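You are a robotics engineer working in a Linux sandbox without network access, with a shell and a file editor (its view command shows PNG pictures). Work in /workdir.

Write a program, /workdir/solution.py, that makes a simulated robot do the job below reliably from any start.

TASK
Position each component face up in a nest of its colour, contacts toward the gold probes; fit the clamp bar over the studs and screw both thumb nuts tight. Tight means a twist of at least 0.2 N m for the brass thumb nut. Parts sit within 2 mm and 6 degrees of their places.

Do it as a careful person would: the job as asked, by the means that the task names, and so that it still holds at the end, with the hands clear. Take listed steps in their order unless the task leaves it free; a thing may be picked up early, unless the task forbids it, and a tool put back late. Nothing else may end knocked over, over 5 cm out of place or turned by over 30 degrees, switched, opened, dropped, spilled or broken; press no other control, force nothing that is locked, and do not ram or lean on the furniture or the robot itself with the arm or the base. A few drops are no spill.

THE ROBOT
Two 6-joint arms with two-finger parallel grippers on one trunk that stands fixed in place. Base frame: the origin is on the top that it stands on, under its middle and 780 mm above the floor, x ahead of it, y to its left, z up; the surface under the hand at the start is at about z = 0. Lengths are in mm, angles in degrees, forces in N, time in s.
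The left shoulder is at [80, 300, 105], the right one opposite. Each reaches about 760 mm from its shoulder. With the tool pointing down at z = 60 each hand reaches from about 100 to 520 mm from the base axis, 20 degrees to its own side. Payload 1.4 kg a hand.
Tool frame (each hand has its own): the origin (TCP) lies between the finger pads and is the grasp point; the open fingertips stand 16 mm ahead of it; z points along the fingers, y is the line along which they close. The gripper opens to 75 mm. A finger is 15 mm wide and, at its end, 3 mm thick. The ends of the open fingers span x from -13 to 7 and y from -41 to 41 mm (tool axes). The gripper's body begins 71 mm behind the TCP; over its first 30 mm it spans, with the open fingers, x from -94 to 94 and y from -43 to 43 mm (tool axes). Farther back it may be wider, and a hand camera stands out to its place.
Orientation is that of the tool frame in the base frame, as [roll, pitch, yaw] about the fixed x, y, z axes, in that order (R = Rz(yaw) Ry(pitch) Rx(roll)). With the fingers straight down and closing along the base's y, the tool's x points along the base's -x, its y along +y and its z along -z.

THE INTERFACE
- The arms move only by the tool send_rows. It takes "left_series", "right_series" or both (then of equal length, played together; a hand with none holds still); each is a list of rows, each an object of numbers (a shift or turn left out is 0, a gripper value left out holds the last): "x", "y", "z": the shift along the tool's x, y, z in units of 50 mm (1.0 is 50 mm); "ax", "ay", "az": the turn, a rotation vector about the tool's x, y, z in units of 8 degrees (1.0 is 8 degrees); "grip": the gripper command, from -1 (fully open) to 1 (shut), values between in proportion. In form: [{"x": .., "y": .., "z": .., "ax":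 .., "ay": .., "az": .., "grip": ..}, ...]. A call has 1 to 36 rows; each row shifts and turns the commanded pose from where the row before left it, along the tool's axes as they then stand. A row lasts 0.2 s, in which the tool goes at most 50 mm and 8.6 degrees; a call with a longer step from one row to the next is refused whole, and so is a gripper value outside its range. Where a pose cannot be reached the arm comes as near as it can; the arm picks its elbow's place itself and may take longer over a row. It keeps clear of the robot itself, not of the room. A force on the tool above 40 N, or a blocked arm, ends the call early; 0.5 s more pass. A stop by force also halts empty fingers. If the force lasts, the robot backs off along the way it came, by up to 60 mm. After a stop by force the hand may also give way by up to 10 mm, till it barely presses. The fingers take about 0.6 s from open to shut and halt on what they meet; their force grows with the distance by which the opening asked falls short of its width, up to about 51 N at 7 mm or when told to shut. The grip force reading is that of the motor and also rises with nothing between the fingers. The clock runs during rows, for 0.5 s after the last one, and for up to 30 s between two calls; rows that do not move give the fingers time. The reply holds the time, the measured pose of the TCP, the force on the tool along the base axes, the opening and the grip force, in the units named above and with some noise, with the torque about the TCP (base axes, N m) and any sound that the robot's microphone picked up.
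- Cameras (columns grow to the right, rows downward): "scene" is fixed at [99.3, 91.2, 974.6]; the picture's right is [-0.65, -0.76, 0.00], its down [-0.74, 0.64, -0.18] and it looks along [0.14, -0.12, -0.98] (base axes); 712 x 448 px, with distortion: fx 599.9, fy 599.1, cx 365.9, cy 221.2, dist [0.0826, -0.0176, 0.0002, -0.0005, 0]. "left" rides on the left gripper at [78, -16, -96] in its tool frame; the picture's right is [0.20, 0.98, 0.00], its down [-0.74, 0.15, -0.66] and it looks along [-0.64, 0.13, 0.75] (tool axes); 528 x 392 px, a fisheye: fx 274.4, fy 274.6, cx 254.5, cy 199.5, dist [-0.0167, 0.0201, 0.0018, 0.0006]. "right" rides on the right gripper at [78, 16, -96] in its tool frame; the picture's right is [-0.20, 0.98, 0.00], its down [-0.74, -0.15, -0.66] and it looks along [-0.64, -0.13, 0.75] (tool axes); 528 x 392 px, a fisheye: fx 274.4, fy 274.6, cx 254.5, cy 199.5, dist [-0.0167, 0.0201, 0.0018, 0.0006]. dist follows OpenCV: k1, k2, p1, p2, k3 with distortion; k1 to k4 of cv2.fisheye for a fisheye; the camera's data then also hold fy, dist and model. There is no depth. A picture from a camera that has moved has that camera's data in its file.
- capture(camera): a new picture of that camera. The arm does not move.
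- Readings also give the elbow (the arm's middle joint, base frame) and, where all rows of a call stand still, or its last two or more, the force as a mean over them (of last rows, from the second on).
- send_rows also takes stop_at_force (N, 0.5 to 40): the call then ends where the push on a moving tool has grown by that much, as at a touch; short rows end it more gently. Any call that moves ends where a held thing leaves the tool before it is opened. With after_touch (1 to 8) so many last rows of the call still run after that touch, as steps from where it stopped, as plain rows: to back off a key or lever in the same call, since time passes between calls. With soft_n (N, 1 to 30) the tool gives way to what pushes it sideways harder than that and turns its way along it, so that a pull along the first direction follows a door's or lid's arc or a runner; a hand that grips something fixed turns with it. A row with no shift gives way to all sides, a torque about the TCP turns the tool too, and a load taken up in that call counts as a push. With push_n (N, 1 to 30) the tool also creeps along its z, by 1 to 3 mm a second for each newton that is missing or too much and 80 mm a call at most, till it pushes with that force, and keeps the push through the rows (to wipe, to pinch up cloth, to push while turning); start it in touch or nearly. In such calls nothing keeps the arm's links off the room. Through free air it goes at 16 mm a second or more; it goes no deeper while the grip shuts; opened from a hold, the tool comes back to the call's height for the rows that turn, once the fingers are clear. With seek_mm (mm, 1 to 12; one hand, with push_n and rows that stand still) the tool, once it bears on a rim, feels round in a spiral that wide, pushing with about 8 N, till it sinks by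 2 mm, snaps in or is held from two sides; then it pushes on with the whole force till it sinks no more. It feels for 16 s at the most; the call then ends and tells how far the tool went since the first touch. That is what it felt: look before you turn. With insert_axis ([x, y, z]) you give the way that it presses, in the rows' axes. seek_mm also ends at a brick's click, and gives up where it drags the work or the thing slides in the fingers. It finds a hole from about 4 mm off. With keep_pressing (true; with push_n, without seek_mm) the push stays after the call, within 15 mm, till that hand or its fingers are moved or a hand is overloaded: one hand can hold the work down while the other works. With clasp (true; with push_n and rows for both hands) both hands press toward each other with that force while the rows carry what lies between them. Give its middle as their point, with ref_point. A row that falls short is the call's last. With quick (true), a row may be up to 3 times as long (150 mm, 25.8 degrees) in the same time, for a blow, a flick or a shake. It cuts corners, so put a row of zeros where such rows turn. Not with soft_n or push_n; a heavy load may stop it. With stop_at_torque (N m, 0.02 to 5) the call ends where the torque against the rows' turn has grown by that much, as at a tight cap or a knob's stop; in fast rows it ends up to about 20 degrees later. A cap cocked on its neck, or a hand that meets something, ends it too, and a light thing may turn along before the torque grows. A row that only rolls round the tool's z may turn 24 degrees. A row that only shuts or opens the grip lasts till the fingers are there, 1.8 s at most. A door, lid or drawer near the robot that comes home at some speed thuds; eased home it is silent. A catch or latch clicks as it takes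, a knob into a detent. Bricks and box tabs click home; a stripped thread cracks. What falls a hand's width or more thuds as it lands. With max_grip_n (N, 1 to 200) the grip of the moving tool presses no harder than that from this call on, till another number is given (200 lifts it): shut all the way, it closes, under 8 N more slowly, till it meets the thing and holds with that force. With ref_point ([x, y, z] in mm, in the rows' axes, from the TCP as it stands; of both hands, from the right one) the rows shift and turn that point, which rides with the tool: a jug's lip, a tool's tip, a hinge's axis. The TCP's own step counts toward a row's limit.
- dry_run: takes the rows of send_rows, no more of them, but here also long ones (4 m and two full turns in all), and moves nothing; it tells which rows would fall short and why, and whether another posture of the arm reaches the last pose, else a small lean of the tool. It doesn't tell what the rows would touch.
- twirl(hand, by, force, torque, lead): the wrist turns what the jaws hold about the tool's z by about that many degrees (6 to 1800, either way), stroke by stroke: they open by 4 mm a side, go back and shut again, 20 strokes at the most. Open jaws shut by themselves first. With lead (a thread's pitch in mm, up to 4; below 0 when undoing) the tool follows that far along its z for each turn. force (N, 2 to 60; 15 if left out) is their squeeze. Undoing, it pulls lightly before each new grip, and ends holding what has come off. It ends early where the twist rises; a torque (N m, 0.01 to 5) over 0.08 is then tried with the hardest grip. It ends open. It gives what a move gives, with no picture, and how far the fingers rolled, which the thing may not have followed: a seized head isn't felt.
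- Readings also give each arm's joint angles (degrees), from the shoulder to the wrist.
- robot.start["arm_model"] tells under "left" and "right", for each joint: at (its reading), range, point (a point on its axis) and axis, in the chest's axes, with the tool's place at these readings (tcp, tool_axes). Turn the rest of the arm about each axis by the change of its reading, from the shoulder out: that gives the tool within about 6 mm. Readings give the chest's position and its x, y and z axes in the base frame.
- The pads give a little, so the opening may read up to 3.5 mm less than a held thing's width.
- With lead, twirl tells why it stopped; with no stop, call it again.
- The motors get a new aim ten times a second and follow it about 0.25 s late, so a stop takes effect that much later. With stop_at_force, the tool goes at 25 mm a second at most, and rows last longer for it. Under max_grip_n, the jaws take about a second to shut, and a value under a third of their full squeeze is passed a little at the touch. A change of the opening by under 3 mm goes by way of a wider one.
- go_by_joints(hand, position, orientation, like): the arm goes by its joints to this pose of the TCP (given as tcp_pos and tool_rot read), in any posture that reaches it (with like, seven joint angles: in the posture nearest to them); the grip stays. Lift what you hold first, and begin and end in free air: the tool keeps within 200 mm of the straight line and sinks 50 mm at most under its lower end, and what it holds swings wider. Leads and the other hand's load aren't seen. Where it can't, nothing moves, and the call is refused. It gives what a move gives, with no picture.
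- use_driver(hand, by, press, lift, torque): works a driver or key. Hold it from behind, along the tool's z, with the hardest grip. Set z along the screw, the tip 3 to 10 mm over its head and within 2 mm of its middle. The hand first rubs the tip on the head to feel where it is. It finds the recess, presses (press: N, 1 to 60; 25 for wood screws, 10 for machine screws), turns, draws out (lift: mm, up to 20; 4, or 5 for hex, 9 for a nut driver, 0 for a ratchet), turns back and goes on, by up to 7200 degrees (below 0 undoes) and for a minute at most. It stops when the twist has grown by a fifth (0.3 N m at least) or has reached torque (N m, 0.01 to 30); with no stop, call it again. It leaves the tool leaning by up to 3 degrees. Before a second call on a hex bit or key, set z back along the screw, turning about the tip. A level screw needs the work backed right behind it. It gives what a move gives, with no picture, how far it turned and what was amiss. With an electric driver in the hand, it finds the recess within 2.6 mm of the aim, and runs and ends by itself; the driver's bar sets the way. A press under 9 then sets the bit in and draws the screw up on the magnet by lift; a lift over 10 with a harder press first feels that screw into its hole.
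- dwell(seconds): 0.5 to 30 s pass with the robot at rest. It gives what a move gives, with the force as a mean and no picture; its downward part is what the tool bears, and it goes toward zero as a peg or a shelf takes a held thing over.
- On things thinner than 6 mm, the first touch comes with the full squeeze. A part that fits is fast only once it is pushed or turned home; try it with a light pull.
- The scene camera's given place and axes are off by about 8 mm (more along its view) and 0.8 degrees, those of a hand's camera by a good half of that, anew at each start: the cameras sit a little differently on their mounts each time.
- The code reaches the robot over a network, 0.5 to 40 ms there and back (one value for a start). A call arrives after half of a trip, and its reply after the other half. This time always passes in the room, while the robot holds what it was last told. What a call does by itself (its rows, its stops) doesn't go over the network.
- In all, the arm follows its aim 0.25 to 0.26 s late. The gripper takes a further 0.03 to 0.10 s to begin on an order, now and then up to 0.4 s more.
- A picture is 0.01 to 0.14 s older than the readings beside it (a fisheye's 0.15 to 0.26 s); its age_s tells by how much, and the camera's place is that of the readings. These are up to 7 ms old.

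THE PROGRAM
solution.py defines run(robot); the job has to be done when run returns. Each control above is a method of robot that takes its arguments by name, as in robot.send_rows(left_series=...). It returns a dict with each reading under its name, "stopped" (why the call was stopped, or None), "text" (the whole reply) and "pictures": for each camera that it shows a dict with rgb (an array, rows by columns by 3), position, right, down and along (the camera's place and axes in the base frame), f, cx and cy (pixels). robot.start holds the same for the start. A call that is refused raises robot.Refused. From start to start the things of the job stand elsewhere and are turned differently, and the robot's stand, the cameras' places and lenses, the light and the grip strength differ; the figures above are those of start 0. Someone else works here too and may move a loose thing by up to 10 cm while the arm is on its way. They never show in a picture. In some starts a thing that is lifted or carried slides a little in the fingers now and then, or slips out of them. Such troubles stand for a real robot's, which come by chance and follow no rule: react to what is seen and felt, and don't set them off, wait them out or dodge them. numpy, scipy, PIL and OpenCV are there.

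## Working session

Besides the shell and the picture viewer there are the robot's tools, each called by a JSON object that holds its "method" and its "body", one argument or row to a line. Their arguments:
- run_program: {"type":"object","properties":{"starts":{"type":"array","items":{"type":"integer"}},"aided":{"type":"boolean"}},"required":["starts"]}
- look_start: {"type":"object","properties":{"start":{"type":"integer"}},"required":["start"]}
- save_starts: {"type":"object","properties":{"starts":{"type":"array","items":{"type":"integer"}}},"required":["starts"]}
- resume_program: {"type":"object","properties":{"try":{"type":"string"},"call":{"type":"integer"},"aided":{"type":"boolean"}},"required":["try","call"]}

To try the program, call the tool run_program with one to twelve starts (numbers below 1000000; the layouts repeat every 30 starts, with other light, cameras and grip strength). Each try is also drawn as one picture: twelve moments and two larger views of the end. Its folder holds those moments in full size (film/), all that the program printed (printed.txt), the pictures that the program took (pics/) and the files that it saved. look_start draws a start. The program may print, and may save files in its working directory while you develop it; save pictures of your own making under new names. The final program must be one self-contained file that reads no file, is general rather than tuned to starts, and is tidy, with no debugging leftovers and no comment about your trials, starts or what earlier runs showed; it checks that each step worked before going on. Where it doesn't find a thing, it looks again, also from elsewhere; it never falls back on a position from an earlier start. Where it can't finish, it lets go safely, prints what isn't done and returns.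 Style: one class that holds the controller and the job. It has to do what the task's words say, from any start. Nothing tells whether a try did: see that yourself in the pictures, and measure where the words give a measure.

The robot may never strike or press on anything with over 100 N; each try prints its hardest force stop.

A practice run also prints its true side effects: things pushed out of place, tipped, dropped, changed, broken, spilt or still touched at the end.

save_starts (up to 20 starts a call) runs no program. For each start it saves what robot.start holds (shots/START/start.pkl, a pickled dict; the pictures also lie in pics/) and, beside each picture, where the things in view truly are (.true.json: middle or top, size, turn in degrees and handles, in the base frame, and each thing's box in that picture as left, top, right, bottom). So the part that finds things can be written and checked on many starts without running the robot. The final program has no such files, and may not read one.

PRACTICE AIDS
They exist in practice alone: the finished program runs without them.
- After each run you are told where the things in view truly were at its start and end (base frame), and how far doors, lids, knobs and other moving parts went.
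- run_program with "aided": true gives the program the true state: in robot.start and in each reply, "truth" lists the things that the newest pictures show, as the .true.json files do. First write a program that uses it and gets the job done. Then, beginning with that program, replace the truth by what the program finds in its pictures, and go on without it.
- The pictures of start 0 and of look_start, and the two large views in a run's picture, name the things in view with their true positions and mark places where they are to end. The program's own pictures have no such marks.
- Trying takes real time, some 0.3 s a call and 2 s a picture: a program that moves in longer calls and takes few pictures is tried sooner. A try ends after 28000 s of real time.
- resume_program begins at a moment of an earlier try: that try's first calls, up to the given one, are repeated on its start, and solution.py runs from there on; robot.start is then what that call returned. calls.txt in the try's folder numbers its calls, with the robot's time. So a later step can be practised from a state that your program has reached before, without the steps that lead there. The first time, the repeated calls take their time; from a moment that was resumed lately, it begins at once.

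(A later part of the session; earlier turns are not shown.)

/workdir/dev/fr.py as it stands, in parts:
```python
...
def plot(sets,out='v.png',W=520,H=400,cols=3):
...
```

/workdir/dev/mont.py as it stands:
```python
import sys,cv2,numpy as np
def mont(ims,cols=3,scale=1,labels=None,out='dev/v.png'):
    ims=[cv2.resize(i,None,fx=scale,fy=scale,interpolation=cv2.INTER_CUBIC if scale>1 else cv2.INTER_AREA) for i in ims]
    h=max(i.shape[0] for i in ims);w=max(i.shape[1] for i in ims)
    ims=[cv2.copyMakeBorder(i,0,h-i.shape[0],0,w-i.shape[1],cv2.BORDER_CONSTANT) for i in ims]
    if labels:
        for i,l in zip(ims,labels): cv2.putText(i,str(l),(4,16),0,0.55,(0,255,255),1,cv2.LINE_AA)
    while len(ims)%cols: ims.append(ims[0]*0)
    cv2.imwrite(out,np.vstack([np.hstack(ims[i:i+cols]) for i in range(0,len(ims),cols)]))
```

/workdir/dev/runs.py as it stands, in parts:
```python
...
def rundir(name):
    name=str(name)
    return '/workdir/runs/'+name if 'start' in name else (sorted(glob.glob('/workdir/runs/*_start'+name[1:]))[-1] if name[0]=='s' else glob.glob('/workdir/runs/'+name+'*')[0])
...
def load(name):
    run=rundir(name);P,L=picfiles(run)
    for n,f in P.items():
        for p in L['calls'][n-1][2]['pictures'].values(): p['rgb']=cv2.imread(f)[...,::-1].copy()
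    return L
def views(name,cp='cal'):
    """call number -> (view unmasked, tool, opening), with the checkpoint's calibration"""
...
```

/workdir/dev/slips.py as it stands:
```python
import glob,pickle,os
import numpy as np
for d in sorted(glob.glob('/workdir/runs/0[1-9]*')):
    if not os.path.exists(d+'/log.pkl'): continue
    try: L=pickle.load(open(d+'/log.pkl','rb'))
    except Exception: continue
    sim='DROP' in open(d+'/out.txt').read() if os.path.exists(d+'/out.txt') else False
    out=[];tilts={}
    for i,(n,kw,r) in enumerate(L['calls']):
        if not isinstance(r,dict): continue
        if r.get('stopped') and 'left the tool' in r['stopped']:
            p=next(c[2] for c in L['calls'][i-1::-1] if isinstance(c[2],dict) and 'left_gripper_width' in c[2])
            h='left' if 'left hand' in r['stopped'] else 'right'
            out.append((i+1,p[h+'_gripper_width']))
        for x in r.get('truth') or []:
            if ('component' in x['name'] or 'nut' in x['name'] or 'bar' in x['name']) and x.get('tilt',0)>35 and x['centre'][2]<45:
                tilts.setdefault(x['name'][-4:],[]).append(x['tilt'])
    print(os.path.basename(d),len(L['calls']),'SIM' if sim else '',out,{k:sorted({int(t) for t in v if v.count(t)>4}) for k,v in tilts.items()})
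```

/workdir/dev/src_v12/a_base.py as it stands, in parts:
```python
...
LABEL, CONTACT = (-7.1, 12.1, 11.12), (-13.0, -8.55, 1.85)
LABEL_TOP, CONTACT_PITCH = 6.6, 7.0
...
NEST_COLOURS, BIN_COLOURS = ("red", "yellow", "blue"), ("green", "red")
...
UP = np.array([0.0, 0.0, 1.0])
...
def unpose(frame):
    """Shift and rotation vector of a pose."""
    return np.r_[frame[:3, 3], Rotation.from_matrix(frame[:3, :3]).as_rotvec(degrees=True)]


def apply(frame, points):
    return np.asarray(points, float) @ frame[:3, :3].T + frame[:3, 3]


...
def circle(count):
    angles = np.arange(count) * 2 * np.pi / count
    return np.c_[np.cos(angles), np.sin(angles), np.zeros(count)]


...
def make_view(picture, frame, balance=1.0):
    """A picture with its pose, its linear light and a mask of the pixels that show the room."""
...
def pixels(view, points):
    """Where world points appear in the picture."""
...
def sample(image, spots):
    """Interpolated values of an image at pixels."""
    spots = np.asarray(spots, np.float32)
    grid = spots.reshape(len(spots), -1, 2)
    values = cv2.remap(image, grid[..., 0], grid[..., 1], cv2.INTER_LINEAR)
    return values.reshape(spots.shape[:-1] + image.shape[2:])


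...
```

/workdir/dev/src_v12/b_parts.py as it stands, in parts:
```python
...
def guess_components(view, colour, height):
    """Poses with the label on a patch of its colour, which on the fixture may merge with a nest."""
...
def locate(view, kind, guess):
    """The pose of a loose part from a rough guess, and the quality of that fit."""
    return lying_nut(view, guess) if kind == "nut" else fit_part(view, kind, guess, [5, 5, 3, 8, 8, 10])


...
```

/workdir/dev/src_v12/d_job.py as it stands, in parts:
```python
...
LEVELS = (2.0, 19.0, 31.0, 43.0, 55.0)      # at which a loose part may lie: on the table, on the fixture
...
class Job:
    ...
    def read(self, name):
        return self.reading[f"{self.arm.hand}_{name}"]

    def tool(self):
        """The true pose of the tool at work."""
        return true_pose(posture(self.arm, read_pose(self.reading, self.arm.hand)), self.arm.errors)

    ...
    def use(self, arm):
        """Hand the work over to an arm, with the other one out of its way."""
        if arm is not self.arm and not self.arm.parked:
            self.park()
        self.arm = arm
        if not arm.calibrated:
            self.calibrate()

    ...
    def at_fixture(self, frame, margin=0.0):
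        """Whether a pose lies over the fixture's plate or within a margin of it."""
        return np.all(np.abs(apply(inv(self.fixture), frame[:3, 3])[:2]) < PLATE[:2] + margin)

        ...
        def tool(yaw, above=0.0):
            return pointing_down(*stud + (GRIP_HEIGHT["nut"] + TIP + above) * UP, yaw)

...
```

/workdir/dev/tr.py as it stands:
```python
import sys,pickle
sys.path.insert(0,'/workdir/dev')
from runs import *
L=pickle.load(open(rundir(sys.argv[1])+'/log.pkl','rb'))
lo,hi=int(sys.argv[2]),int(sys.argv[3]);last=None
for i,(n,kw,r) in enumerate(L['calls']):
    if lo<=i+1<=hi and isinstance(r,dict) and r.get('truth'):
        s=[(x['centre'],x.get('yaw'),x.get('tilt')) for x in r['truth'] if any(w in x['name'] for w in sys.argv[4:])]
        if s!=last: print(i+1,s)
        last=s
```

```bash
cd /workdir; W=170 dev/lg 046_start54 280 345 settle | head -90; cat dev/lib.py | head -70
```

```text
[282 329]   pick 1 [418.66 216.07  -2.28   0.37  -1.42  65.32] 0.97
[285 331]   pick 1 [417.87 215.19  -3.34   0.27  -0.64  65.08] 0.97
[288 333]   pick 1 [417.77 215.48  -3.32   0.26  -1.07  65.11] 0.97
[293 339]   width 23.2 21.6
[294 341]    SYNC [ 0.27 -0.42 -4.21  0.46 -0.12  0.  ]
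[296 345] STOP stopped in row 15 (left hand): the held thing left the tool; the commanded pose is now the measured one []
[299 347] TROUBLE seating a yellow component it is not in the fingers
[302 353] scene [177.29  51.72   0.     0.     0.    -4.99]
[302 353] bins [(array([224., 375.]), array([379., 478.])), (array([223., 505.]), array([386., 607.]))]
[302 353] FIT yellow component
[303 357]    SYNC [-1.73 -3.1  -1.34 -0.22  0.1   0.77]
[307 360]   lookout [288.05  79.61  71.57] left
[307 360]    cand [219.12  40.05  28.3    0.37 -11.94 -90.96] 0.92
[307 360]    cand [220.76  42.58  28.62  -1.3   -1.21 -78.49] 0.9
[307 360]    cand [179.29  73.79  30.61  -1.75  -8.15  92.7 ] 0.71
[307 360]    SYNC [-2.51 -0.9   1.63 -0.24 -0.14  0.58]
[311 364]   lookout [218.84  41.46  30.5 ] left
[311 364]    cand [217.32  41.1   41.7    5.5   -2.57 -89.47] 0.87
[311 364]    cand [177.56  72.43  31.37 -11.63 -15.45  96.97] 0.65
[311 364]    cand [179.64  69.97  27.06 -12.28 -19.78  94.42] 0.63
[313 364]   plan [('l', 0, 0, 0, 0, 0, 21, 0.02, (7, 0.14), 20, 36), ('r', 180, 0, 0, 0, 0, 21, 0.02, (7, 0.16), 20, 28), ('l', 90, 0, 0, 0, 0, 21, 0.0, (11, 0.0), None, 
[314 364]   chosen ('l', 0, 0, 0, 0, 0, 21, 0.02, (7, 0.14), 20, 36)
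[318 370]   pick 2 [220.72  40.38  42.87   5.28  -2.6  -88.82] 0.89
[321 373]   pick 3 [223.11  45.23  41.3    4.13  -1.99 -92.11] 0.87
[324 375]   pick 3 [224.19  48.74  40.4    4.21  -1.87 -95.42] 0.86
[328 380]   width 0.0 42.0
[329 382] TROUBLE seating a yellow component it is not in the fingers
[330 383]    SYNC [-0.35  1.1  -4.29 -0.21 -0.22 -0.02]
[334 390] scene [177.29  51.73   0.     0.     0.    -4.99]
[334 390] bins [(array([224., 375.]), array([379., 478.])), (array([223., 505.]), array([386., 607.]))]
[334 390] FIT yellow component
[338 396]    fixture [-0.61 -0.97 -0.24 -0.07 -0.02 -0.26] 0.94 199
[338 396]   check yellow component [ 1.53  0.89  1.73 -4.13  6.63  1.89] 0.0 T
[338 396]    fixture [-0.61 -0.97 -0.24 -0.07 -0.02 -0.26] 0.94 199
[338 396]   check yellow component [ 0.38 -0.37 -1.65  0.69 -1.74  0.14] 0.0 T
[338 396]    SYNC [-3.4   0.31 -0.56 -0.06 -0.24  0.47]
[342 399]   lookout [224.32  50.38  43.14] left
[342 399]    cand [221.01  53.3   31.96  -1.33   9.83 -99.65] 0.74
[342 399]    cand [180.26  71.05  26.43   1.97  -9.17  81.05] 0.69
[342 399]    SYNC [ 0.8   2.54 -1.09 -0.06  0.14 -0.41]
import glob as _g, pickle, json, time, sys, os
for _f in sorted(_g.glob('/workdir/src/[a-z]_*.py')):
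    exec(compile(open(_f).read(), _f, 'exec'))
np.set_printoptions(precision=2,suppress=True,linewidth=200)
def truth(job,part=None):
    part=part or job.held;T=[t for t in job.reading.get('truth',[]) if part.name in t['name']]
    at=(job.fixture@part.place)[:2,3]
    T=[t for t in T if norm(t['centre'][:2]-at)<28]
    return 'T'+' '.join('%d/%d'%(t['centre'][2],t['tilt']) for t in T)
```

```bash
cd /workdir; cat dev/crop.py; ls runs/046_start54/pics | head -120 | tail -40 | tr '\n' ' '; python3 dev/tr.py 046_start54 290 1000 "yellow component" | awk 'NR<12'; python3 dev/slips.py 2>/dev/null | tail -30
```

```text
import sys,cv2,glob
sys.path.insert(0,'/workdir/dev')
from mont import mont
from runs import *
import os
if os.path.exists("/workdir/dev/v.png"): os.remove("/workdir/dev/v.png")
P,L=picfiles(rundir(sys.argv[1]));x0,y0,x1,y1=map(int,sys.argv[2:6]);sc=float(sys.argv[6]);cols=int(sys.argv[7])
ns=[]
for a in sys.argv[8:]:
    if '-' in a: lo,hi=map(int,a.split('-'));ns+=[n for n in P if lo<=n<=hi]
    else: ns.append(min(P,key=lambda n:abs(n-int(a))))
mont([cv2.imread(P[n])[y0:y1,x0:x1] for n in ns],cols,sc,ns,'/workdir/dev/v.png')
188_left.json 188_left.png 192_left.json 192_left.png 199_left.json 199_left.png 202_left.json 202_left.png 205_left.json 205_left.png 214_left.json 214_left.png 223_left.json 223_left.png 231_right.json 231_right.png 234_right.json 234_right.png 237_right.json 237_right.png 241_right.json 241_right.png 244_right.json 244_right.png 247_right.json 247_right.png 250_right.json 250_right.png 253_right.json 253_right.png 258_right.json 258_right.png 261_right.json 261_right.png 264_right.json 264_right.png 271_right.json 271_right.png 275_right.json 275_right.png 290 [([425.0, 200.0, 3.0], -24.0, 0), ([188.0, 379.0, 3.0], 39.0, 0)]
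294 [([424.0, 200.0, 75.0], -24.0, 0), ([188.0, 379.0, 3.0], 39.0, 0)]
296 [([294.0, 71.0, 7.0], 82.0, 164), ([188.0, 379.0, 3.0], 39.0, 0)]
425 [([294.0, 71.0, 7.0], 82.0, 164), ([188.0, 379.0, 3.0], 40.0, 0)]
426 [([294.0, 71.0, 7.0], 82.0, 164), ([188.0, 379.0, 76.0], 40.0, 0)]
427 [([294.0, 71.0, 7.0], 82.0, 164), ([225.0, 11.0, 75.0], 177.0, 1)]
430 [([294.0, 71.0, 7.0], 82.0, 164), ([229.0, 2.0, 39.0], 177.0, 2)]
431 [([294.0, 71.0, 7.0], 82.0, 164), ([230.0, 3.0, 32.0], 176.0, 2)]
434 [([294.0, 71.0, 7.0], 82.0, 164), ([226.0, 9.0, 39.0], 176.0, 1)]
437 [([294.0, 71.0, 7.0], 82.0, 164), ([225.0, 9.0, 39.0], 176.0, 1)]
440 [([294.0, 71.0, 7.0], 82.0, 164), ([226.0, 8.0, 38.0], 176.0, 1)]
038_start30 60  [] {}
038_start31 279  [] {}
038_start35 153  [] {}
038_start36 163  [] {' nut': [47, 48]}
038_start40 301  [] {}
038_start94 104  [] {}
039_start30 758  [] {}
039_start31 782  [] {}
039_start35 824  [] {}
039_start36 933  [(758, 24.5)] {' nut': [48]}
039_start40 1106  [] {}
039_start94 967  [] {}
041_start20 951  [(666, 0.0)] {' nut': [90, 180]}
041_start21 1384  [] {}
041_start23 882  [] {}
041_start24 812  [] {}
042_start21 807  [] {}
043_start21 198  [] {}
044_start40 348  [] {}
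045_start24 214  [] {}
046_start41 811  [] {}
046_start43 751  [] {}
046_start44 821  [] {}
046_start46 793  [] {}
046_start47 1052  [] {}
046_start49 996  [] {}
046_start51 1107  [(669, 39.4)] {}
046_start53 771  [] {}
046_start54 949  [(296, 23.2)] {'nent': [164]}
046_start62 500  [] {' nut': [45]}
```

```bash
cd /workdir; python3 dev/crop.py 046_start54 0 0 712 448 1.0 2 302 307 311 342; python3 dev/slips.py 2>/dev/null | grep -v "\[\] {}" | head -70; cat dev/slips.py
```

```text
013_start2 64  [] {' nut': [45]}
013_start6 64  [] {' nut': [48]}
018_start6 554  [] {' nut': [48]}
022_start4 550  [(76, 23.2)] {}
022_start6 800  [] {' nut': [45, 47, 48]}
023_start2 619  [(472, 24.5)] {' nut': [45]}
026_start15 1085  [(81, 30.7), (103, 30.7), (252, 30.7), (282, 30.7), (305, 30.7), (368, 31.4), (583, 30.7)] {}
030_start1 770  [] {' nut': [180]}
030_start4 867  [(471, 39.5)] {' nut': [45]}
031_start1 809  [(263, 23.1)] {}
031_start10 1054  [] {' nut': []}
031_start6 826  [] {' nut': [48]}
034_start32 823  [(652, 24.8)] {' nut': [45, 180]}
035_start32 255  [] {' nut': [90, 180]}
037_start37 1131  [(253, 30.6)] {}
037_start42 1152  [(633, 24.9)] {' nut': [45, 90]}
038_start36 163  [] {' nut': [47, 48]}
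039_start36 933  [(758, 24.5)] {' nut': [48]}
041_start20 951  [(666, 0.0)] {' nut': [90, 180]}
046_start51 1107  [(669, 39.4)] {}
046_start54 949  [(296, 23.2)] {'nent': [164]}
046_start62 500  [] {' nut': [45]}
import glob,pickle,os
import numpy as np
for d in sorted(glob.glob('/workdir/runs/0[1-9]*')):
    if not os.path.exists(d+'/log.pkl'): continue
    try: L=pickle.load(open(d+'/log.pkl','rb'))
    except Exception: continue
    sim='DROP' in open(d+'/out.txt').read() if os.path.exists(d+'/out.txt') else False
    out=[];tilts={}
    for i,(n,kw,r) in enumerate(L['calls']):
        if not isinstance(r,dict): continue
        if r.get('stopped') and 'left the tool' in r['stopped']:
            p=next(c[2] for c in L['calls'][i-1::-1] if isinstance(c[2],dict) and 'left_gripper_width' in c[2])
            h='left' if 'left hand' in r['stopped'] else 'right'
            out.append((i+1,p[h+'_gripper_width']))
        for x in r.get('truth') or []:
            if ('component' in x['name'] or 'nut' in x['name'] or 'bar' in x['name']) and x.get('tilt',0)>35 and x['centre'][2]<45:
                tilts.setdefault(x['name'][-4:],[]).append(x['tilt'])
    print(os.path.basename(d),len(L['calls']),'SIM' if sim else '',out,{k:sorted({int(t) for t in v if v.count(t)>4}) for k,v in tilts.items()})
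```

View /workdir/dev/v.png

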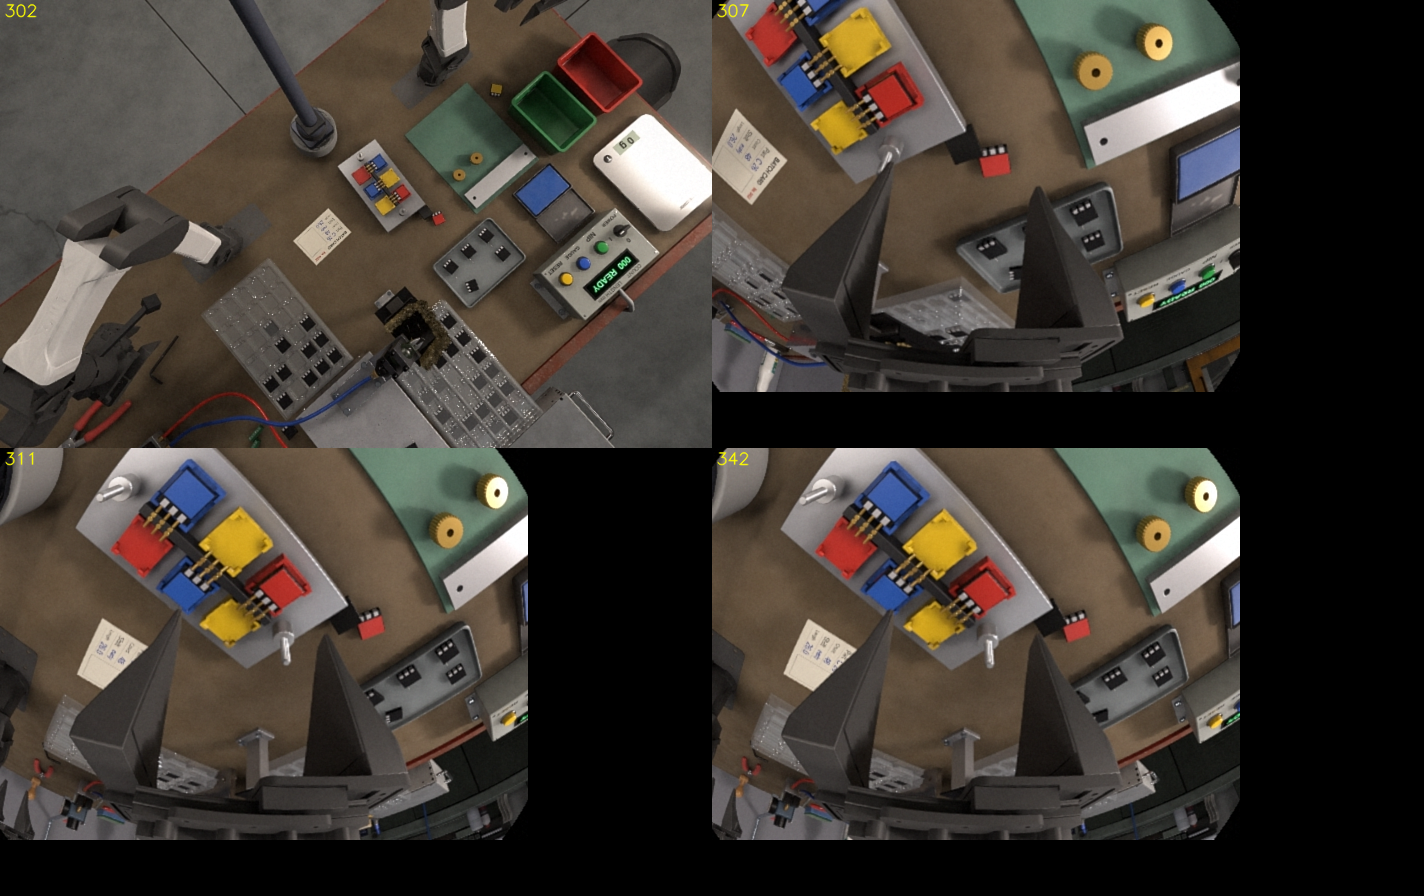

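```bash
cd /workdir; cat dev/replay.py dev/runs.py; sed -n 1,25p dev/t_bin.py; cat dev/drops.py; nproc
```

```text
import sys
sys.path.insert(0,'/workdir/dev')
import lib,runs,copy,pickle
from lib import *
class End(BaseException): pass
class Replay:
    class Refused(Exception): pass
    def __init__(s,name):
        L=runs.load(name);s.start=L['start'];s.calls=L['calls'];s.n=0
    def __getattr__(s,name):
        def f(**kw):
            if s.n>=len(s.calls): raise End('end')
            m,k,r=s.calls[s.n]
            if m!=name: raise End(f'diverged at {s.n}: {m} vs {name}')
            s.n+=1
            if isinstance(r,tuple): raise s.Refused(r[1])
            return r
        return f
def replay(name,verbose=False):
    r=Replay(name);lib.log=(lambda *a,**k:print(r.n,*a)) if verbose else (lambda *a,**k:None);lib.mark=lambda *a:None
    j=Job(r)
    try: j.run()
    except End as e: print(name,e)
    return j
if __name__=='__main__':
    orig=Job.seen_fixture
    for name in sys.argv[1:]:
        out=[]
        def hook(self,view):
            v=view
            if self.held: v=masked(view,[apply(self.tool()@self.held.in_hand,corners(SIZE[self.held.kind]))])
            out.append(dict(run=name,n=self.robot.n,lens=v.lens,pose=v.pose,free=v.free,balance=self.arm.balance,fixture=self.fixture,colours=self.colours,
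                 loaded=[np.sort(apply(p.place,corners(SIZE[p.kind])),0)[[0,-1]] for p in self.fitted],held=self.held and self.held.kind))
            return orig(self,view)
        Job.seen_fixture=hook
        replay(name);print(name,len(out));pickle.dump(out,open(f'/tmp/fx_{name}.pkl','wb'))
import glob,pickle,cv2,os
def rundir(name):
    name=str(name)
    return '/workdir/runs/'+name if 'start' in name else (sorted(glob.glob('/workdir/runs/*_start'+name[1:]))[-1] if name[0]=='s' else glob.glob('/workdir/runs/'+name+'*')[0])
def picfiles(run):
    fs=sorted([f for f in glob.glob(run+'/pics/*.png') if not os.path.basename(f).startswith('000_')],key=lambda f:int(os.path.basename(f).split('_')[0]))
    L=pickle.load(open(run+'/log.pkl','rb'))
    ns=[i+1 for i,c in enumerate(L['calls']) if c[0]=='capture']
    return dict(zip(ns,fs[len(fs)-len(ns):])),L
def load(name):
    run=rundir(name);P,L=picfiles(run)
    for n,f in P.items():
        for p in L['calls'][n-1][2]['pictures'].values(): p['rgb']=cv2.imread(f)[...,::-1].copy()
    return L
def views(name,cp='cal'):
    """call number -> (view unmasked, tool, opening), with the checkpoint's calibration"""
    import lib
    from harness import restore
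    lib.log=lambda *a,**k:None
    L=load(name);j=restore(None,rundir(name)+f'/cp_{cp}.pkl');out={};r=L['start']
    for i,(m,kw,rep) in enumerate(L['calls']):
        if isinstance(rep,dict) and 'left_tcp_pos' in rep: r=rep
        if m=='capture' and kw['camera']!='scene':
            j.arm=[a for a in j.arms if a.hand==kw['camera']][0];j.reading=r;t=j.tool()
            v=lib.make_view(rep['pictures'][kw['camera']],t@j.arm.mount,j.arm.balance);w=j.read('gripper_width')
            out[i+1]=lib.Record(raw=v,view=lib.masked(v,[lib.apply(t,s) for s in lib.finger_solids(w)],2),tool=t,width=w,reading=r,arm=j.arm)
    return j,out
from lib import *
import glob
from PIL import Image
def scene(run,k=0):
    L=pickle.load(open(f'/workdir/runs/{run}/log.pkl','rb'))
    P=[c[2]['pictures']['scene'] for c in L['calls'] if c[0]=='capture' and c[1]['camera']=='scene']
    F=[f for f in sorted(glob.glob(f'/workdir/runs/{run}/pics/*scene.png'))][-len(P):]
    p=dict(P[k]);p['rgb']=np.array(Image.open(F[k]).convert('RGB'))
    v=make_view(p,given_pose(p));fx=spot_fixture(v)
    if fx is None: return None
    return make_view(p,v.pose,white_balance(v,fx))
if __name__=='__main__':
    v=scene('041_start23');im=(v.rgb.clip(0,1)*255).astype(np.uint8);m=im.copy();m[colour_mask(v.rgb,'green')>0]=(255,0,255)
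    for s in bin_solids(v):
        cv2.polylines(m,[cv2.convexHull(pixels(v,s).astype(np.int32))],True,(255,255,0),1)
    Image.fromarray(np.hstack([im,m])).save('v.png')
    for d in sorted(glob.glob('/workdir/runs/0[34]*/log.pkl')):
        r=d.split('/')[3]
        try: v=scene(r)
        except Exception as e: continue
        if v is None: continue
        print(r,[np.r_[s.min(0)[:2],np.ptp(s,axis=0)[:2]].round().astype(int).tolist() for s in bin_solids(v)])
import sys
sys.path.insert(0,'/workdir/dev')
from harness import *
import random
def dropper(chance,most,only_components=False):
    "practice hook: lets go of the held part now and then, in free air"
    class Dropper(lib.Job):
        count={}
        def play(s,poses,stride=30.0,opening=None,**options):
            p=s.held
            if p and opening is None and not getattr(s,'busy',False) and stride>5 and len(poses)!=14:
                z=[(lib.true_pose(lib.posture(s.arm,f),s.arm.errors)@p.in_hand)[2,3] for f in (s.arm.command,poses[-1])]
                if min(z)>30 and s.count.get(p.kind,0)<most[p.kind] and random.random()<chance[p.kind]*(2.5 if len(poses)>2 else 1):
                    s.count[p.kind]=s.count.get(p.kind,0)+1;s.busy=True
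                    k=random.randrange(len(poses)//2,len(poses));way=[s.arm.command]+list(poses)
                    super().play(way[1:k+1]+[lib.between(way[k],way[k+1],random.random())],stride)
                    lib.log('DROP',p.name,lib.unpose(lib.inv(s.fixture)@s.tool()@p.in_hand)[:3].round())
                    s.jaws(2*lib.SIZE[p.kind][1]+6);s.jaws(0.0);s.busy=False
                    lib.log('  fell',[(t['centre'],t['tilt']) for t in s.reading.get('truth',[]) if p.name in t['name']])
                    return False
            return super().play(poses,stride,opening,**options)
        def steps(s):
            return super().steps()[:7 if only_components else None]
    return lambda robot:Dropper(robot).run()
2
```

```bash
cd /workdir/dev; cat > t_ph.py <<'E'
import sys,runs,lib
from lib import *
out=[]
for name in sys.argv[2:]:
    try: j,V=runs.views(name)
    except Exception as e: print(name,e);continue
    import glob
    cps=sorted(glob.glob(runs.rundir(name)+'/cp_s*.pkl'),key=lambda f:int(f.split('cp_s')[1][:-4]))
    ns=[n for n in V if V[n].width>40 and V[n].arm.calibrated and V[n].tool[2,3]>55 and norm((V[n].tool-j.fixture)[:2,3])<150]
    ns=[n for n in ns if n<560][::2][:12]
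    for n in ns:
        v=V[n].view;T=[t for t in V[n].reading.get('truth',[]) if 'component' in t['name']]
        for colour in NEST_COLOURS:
            G=[g for h in LEVELS for g in guess_components(v,colour,h) if (h==LEVELS[0] or j.at_fixture(g,13)) and norm((g-v.pose)[:2,3])<220]
            seen=[]
            for f,q in sorted((locate(v,'component',g) for g in G),key=lambda p:-p[1]):
                if q<0.75: continue
                px=pixels(v,f[:3,3]+6*UP)
                if any(norm(px-s)<8 for s in seen): continue
                seen.append(px)
                d=min([norm(pixels(v,np.array(t['centre'])+3*UP)-px) for t in T if colour in t['name']],default=999)
                P=apply(f,[[np.mean(CONTACT[:2]),y*CONTACT_PITCH,LABEL_TOP] for y in (-1,0,1,-.5,.5)]+[[3,0,LABEL_TOP]])
                x,y=np.round(px).astype(int);im=np.pad(v.rgb,((40,40),(40,40),(0,0)))[y:y+80,x:x+80]
                out.append(dict(run=name,n=n,colour=colour,q=q,d=d,rgb=sample(v.rgb,pixels(v,P)),pose=unpose(inv(j.fixture)@f),on=j.at_fixture(f),im=im))
    print(name,len(ns),len(out),flush=True)
    pickle.dump(out,open(sys.argv[1],'wb'))
E
(timeout 560 python3 t_ph.py /tmp/ph1.pkl 046_start54 046_start62 046_start41 046_start43 046_start44 039_start30 039_start31 &
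timeout 560 python3 t_ph.py /tmp/ph2.pkl 046_start46 046_start47 046_start49 046_start51 046_start53 039_start35 039_start36; wait)
```

```text
046_start46 12 64
046_start54 12 73
046_start62 12 157
046_start41 11 217bash: 11648 Killed                     timeout 560 python3 t_ph.py /tmp/ph2.pkl 046_start46 046_start47 046_start49 046_start51 046_start53 039_start35 039_start36
```

```bash
cd /workdir/dev; free -m; python3 - <<'E'
s=open('runs.py').read()
s=s.replace("def views(name,cp='cal'):","def views(name,cp='cal',want=lambda n,j,t,w:True):")
s=s.replace("            v=lib.make_view(rep","            if not want(i+1,j,t,j.read('gripper_width')): continue\n            v=lib.make_view(rep")
open('runs.py','w').write(s)
s=open('t_ph.py').read()
s=s.replace("runs.views(name)","runs.views(name,want=lambda n,j,t,w:n<560 and w>40 and t[2,3]>55 and norm((t-j.fixture)[:2,3])<150)")
s=s.replace("im=im))","im=im.copy()))")
open('t_ph.py','w').write(s)
E
export OMP_NUM_THREADS=1 OPENBLAS_NUM_THREADS=1
time (echo 046_start43 046_start44 039_start30 039_start31 046_start47 046_start49 046_start51 046_start53 039_start35 039_start36 | tr ' ' '\n' | timeout 560 xargs -P2 -I{} python3 t_ph.py /tmp/ph_{}.pkl {})
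```

```text
               total        used        free      shared  buff/cache   available
Mem:            3984         355        3547          13         306        3629
Swap:              0           0           0
046_start44 9 45
046_start43 12 49
039_start30 12 49
039_start31 12 35
046_start47 7 33
046_start49 12 56
046_start51 10 46
046_start53 12 37
039_start35 12 73
039_start36 11 66
real	3m21.112s
user	6m26.304s
sys	0m2.397s
```

```bash
cd /workdir/dev; cat > t_ph2.py <<'E'
from lib import *
import glob
from mont import mont
D=[d for f in glob.glob('/tmp/ph*.pkl') for d in pickle.load(open(f,'rb'))]
import matplotlib; matplotlib.use('Agg')
import matplotlib.pyplot as plt
fig,ax=plt.subplots(1,2,figsize=(13,5))
for d in D:
    c=d['rgb'][:3].mean(0);d['b']=c[2]/c[0];d['w']=c.min()/c.max();d['cc']=d['rgb'][:3].min()-d['rgb'][3:5].min(1).mean()
    for a,k in zip(ax,('w','cc')): a.plot(d['q'],d[k],'x' if d['d']>12 else ('.' if d['on'] else 's'),color={'yellow':'orange'}.get(d['colour'],d['colour']),ms=5 if d['d']>12 else 3)
plt.tight_layout();plt.savefig('v.png')
E
python3 t_ph2.py
```

```text
Traceback (most recent call last):
  File "/workdir/dev/t_ph2.py", line 5, in <module>
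    import matplotlib; matplotlib.use('Agg')
    ^^^^^^^^^^^^^^^^^
ModuleNotFoundError: No module named 'matplotlib'
```

View /workdir/dev/v.png

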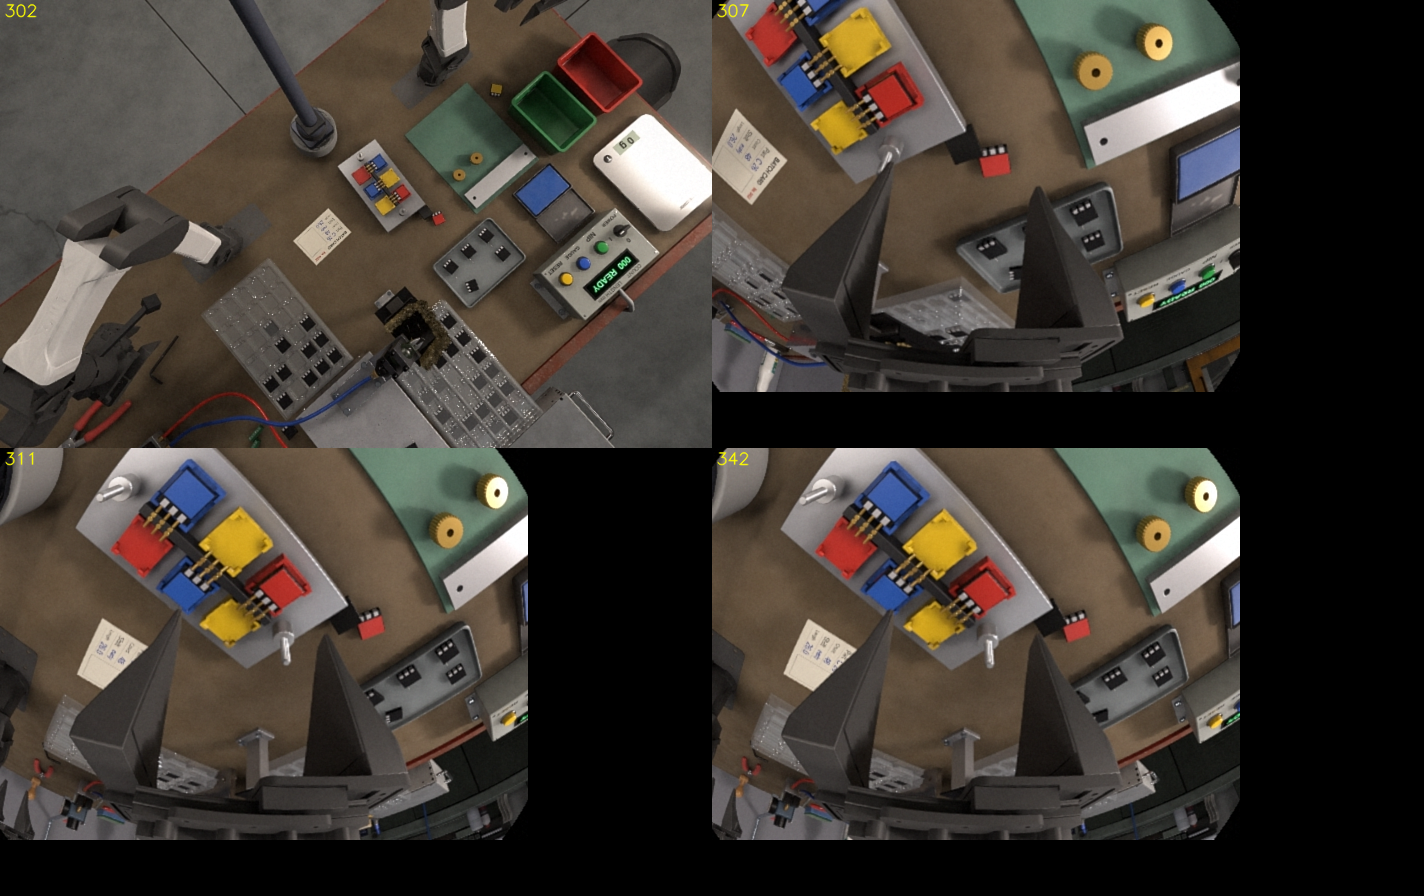

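```bash
cd /workdir/dev; cat > t_ph2.py <<'E'
from lib import *
import glob
D=[d for f in glob.glob('/tmp/ph*.pkl') for d in pickle.load(open(f,'rb'))]
im=np.full((520,1240,3),255,np.uint8)
def P(k,q,v): return int(40+k*620+(q-.75)/.25*560),int(490-v*470)
for k in (0,1):
    for q in np.arange(.75,1.01,.05): cv2.line(im,P(k,q,0),P(k,q,1),(220,)*3);cv2.putText(im,'%.2f'%q,P(k,q-.008,-.04),0,.4,0)
    for v in np.arange(0,1.01,.1): cv2.line(im,P(k,.75,v),P(k,1,v),(220,)*3);cv2.putText(im,'%.1f'%v,P(k,.737,v),0,.4,0)
for d in D:
    c=d['rgb'][:3].mean(0);d['w']=c.min()/c.max();d['cc']=d['rgb'][:3].min()-d['rgb'][3:5].min(1).mean()
    col={'yellow':(0,160,220),'red':(0,0,220),'blue':(220,0,0)}[d['colour']]
    for k,n in enumerate(('w','cc')):
        if d['d']>12: cv2.drawMarker(im,P(k,d['q'],d[n]),col,cv2.MARKER_TILTED_CROSS,9)
        else: cv2.circle(im,P(k,d['q'],d[n]),2 if d['on'] else 3,col,-1 if d['on'] else 1)
cv2.imwrite('v.png',im)
E
python3 t_ph2.py
```

```text
(no output)
```

View /workdir/dev/v.png

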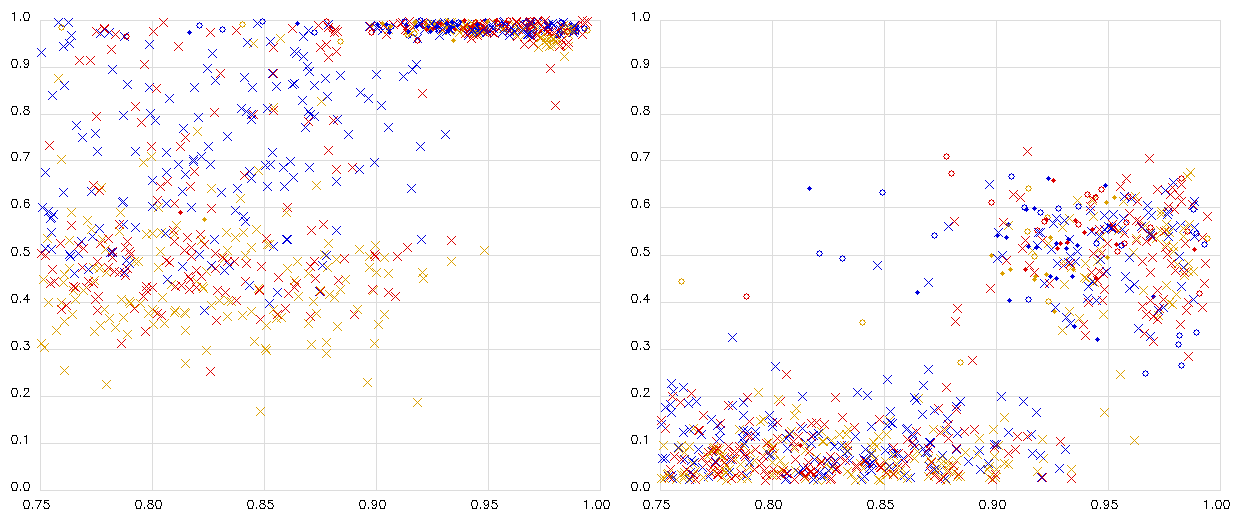

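```bash
cd /workdir/dev; cat >> t_ph2.py <<'E'
from mont import mont
B=sorted([d for d in D if d['q']>.85 and (d['w']>.84 or d['cc']>.17) and not (d['w']>.93 and d['cc']>.3)],key=lambda d:d['cc'])
mont([(d['im'].clip(0,1)[...,::-1]*255).astype(np.uint8) for d in B],9,2,['%d %d %d'%(100*d['q'],100*d['w'],100*d['cc']) for d in B],'v.png')
E
python3 t_ph2.py
```

```text
(no output)
```

View /workdir/dev/v.png

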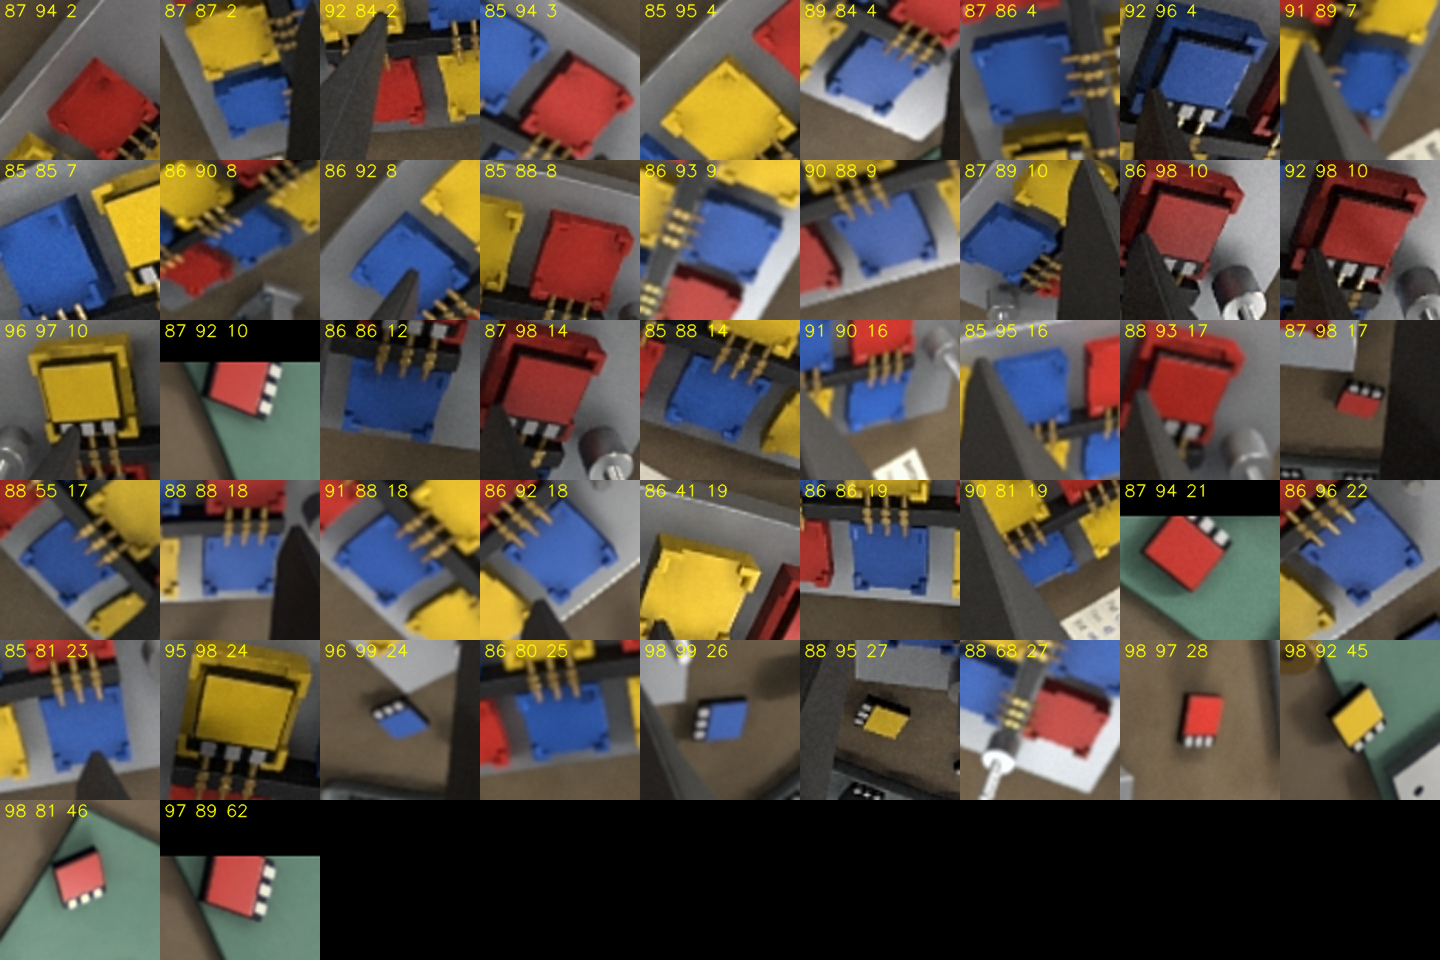

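```bash
cd /workdir/dev; python3 - <<'E'
s=open('t_ph2.py').read()
s=s.replace("d['w']=c.min()/c.max();d['cc']=d['rgb'][:3].min()-d['rgb'][3:5].min(1).mean()","d['cc']=d['rgb'][:3].min()-d['rgb'][3:5].max(1).mean();d['w']=d['cc']/c.max()")
s=s.replace("d['q']>.85 and (d['w']>.84 or d['cc']>.17) and not (d['w']>.93 and d['cc']>.3)],key=lambda d:d['cc']","d['q']>.82 and .12<d['w']<.55],key=lambda d:d['w']")
s=s.replace("for d in B],'v.png')","for d in B],'v2.png')\nb=cv2.imread('v2.png');cv2.imwrite('v.png',np.vstack([np.pad(im,((0,0),(0,b.shape[1]-im.shape[1]),(0,0))),b]))")
open('t_ph2.py','w').write(s)
E
python3 t_ph2.py
```

```text
(no output)
```

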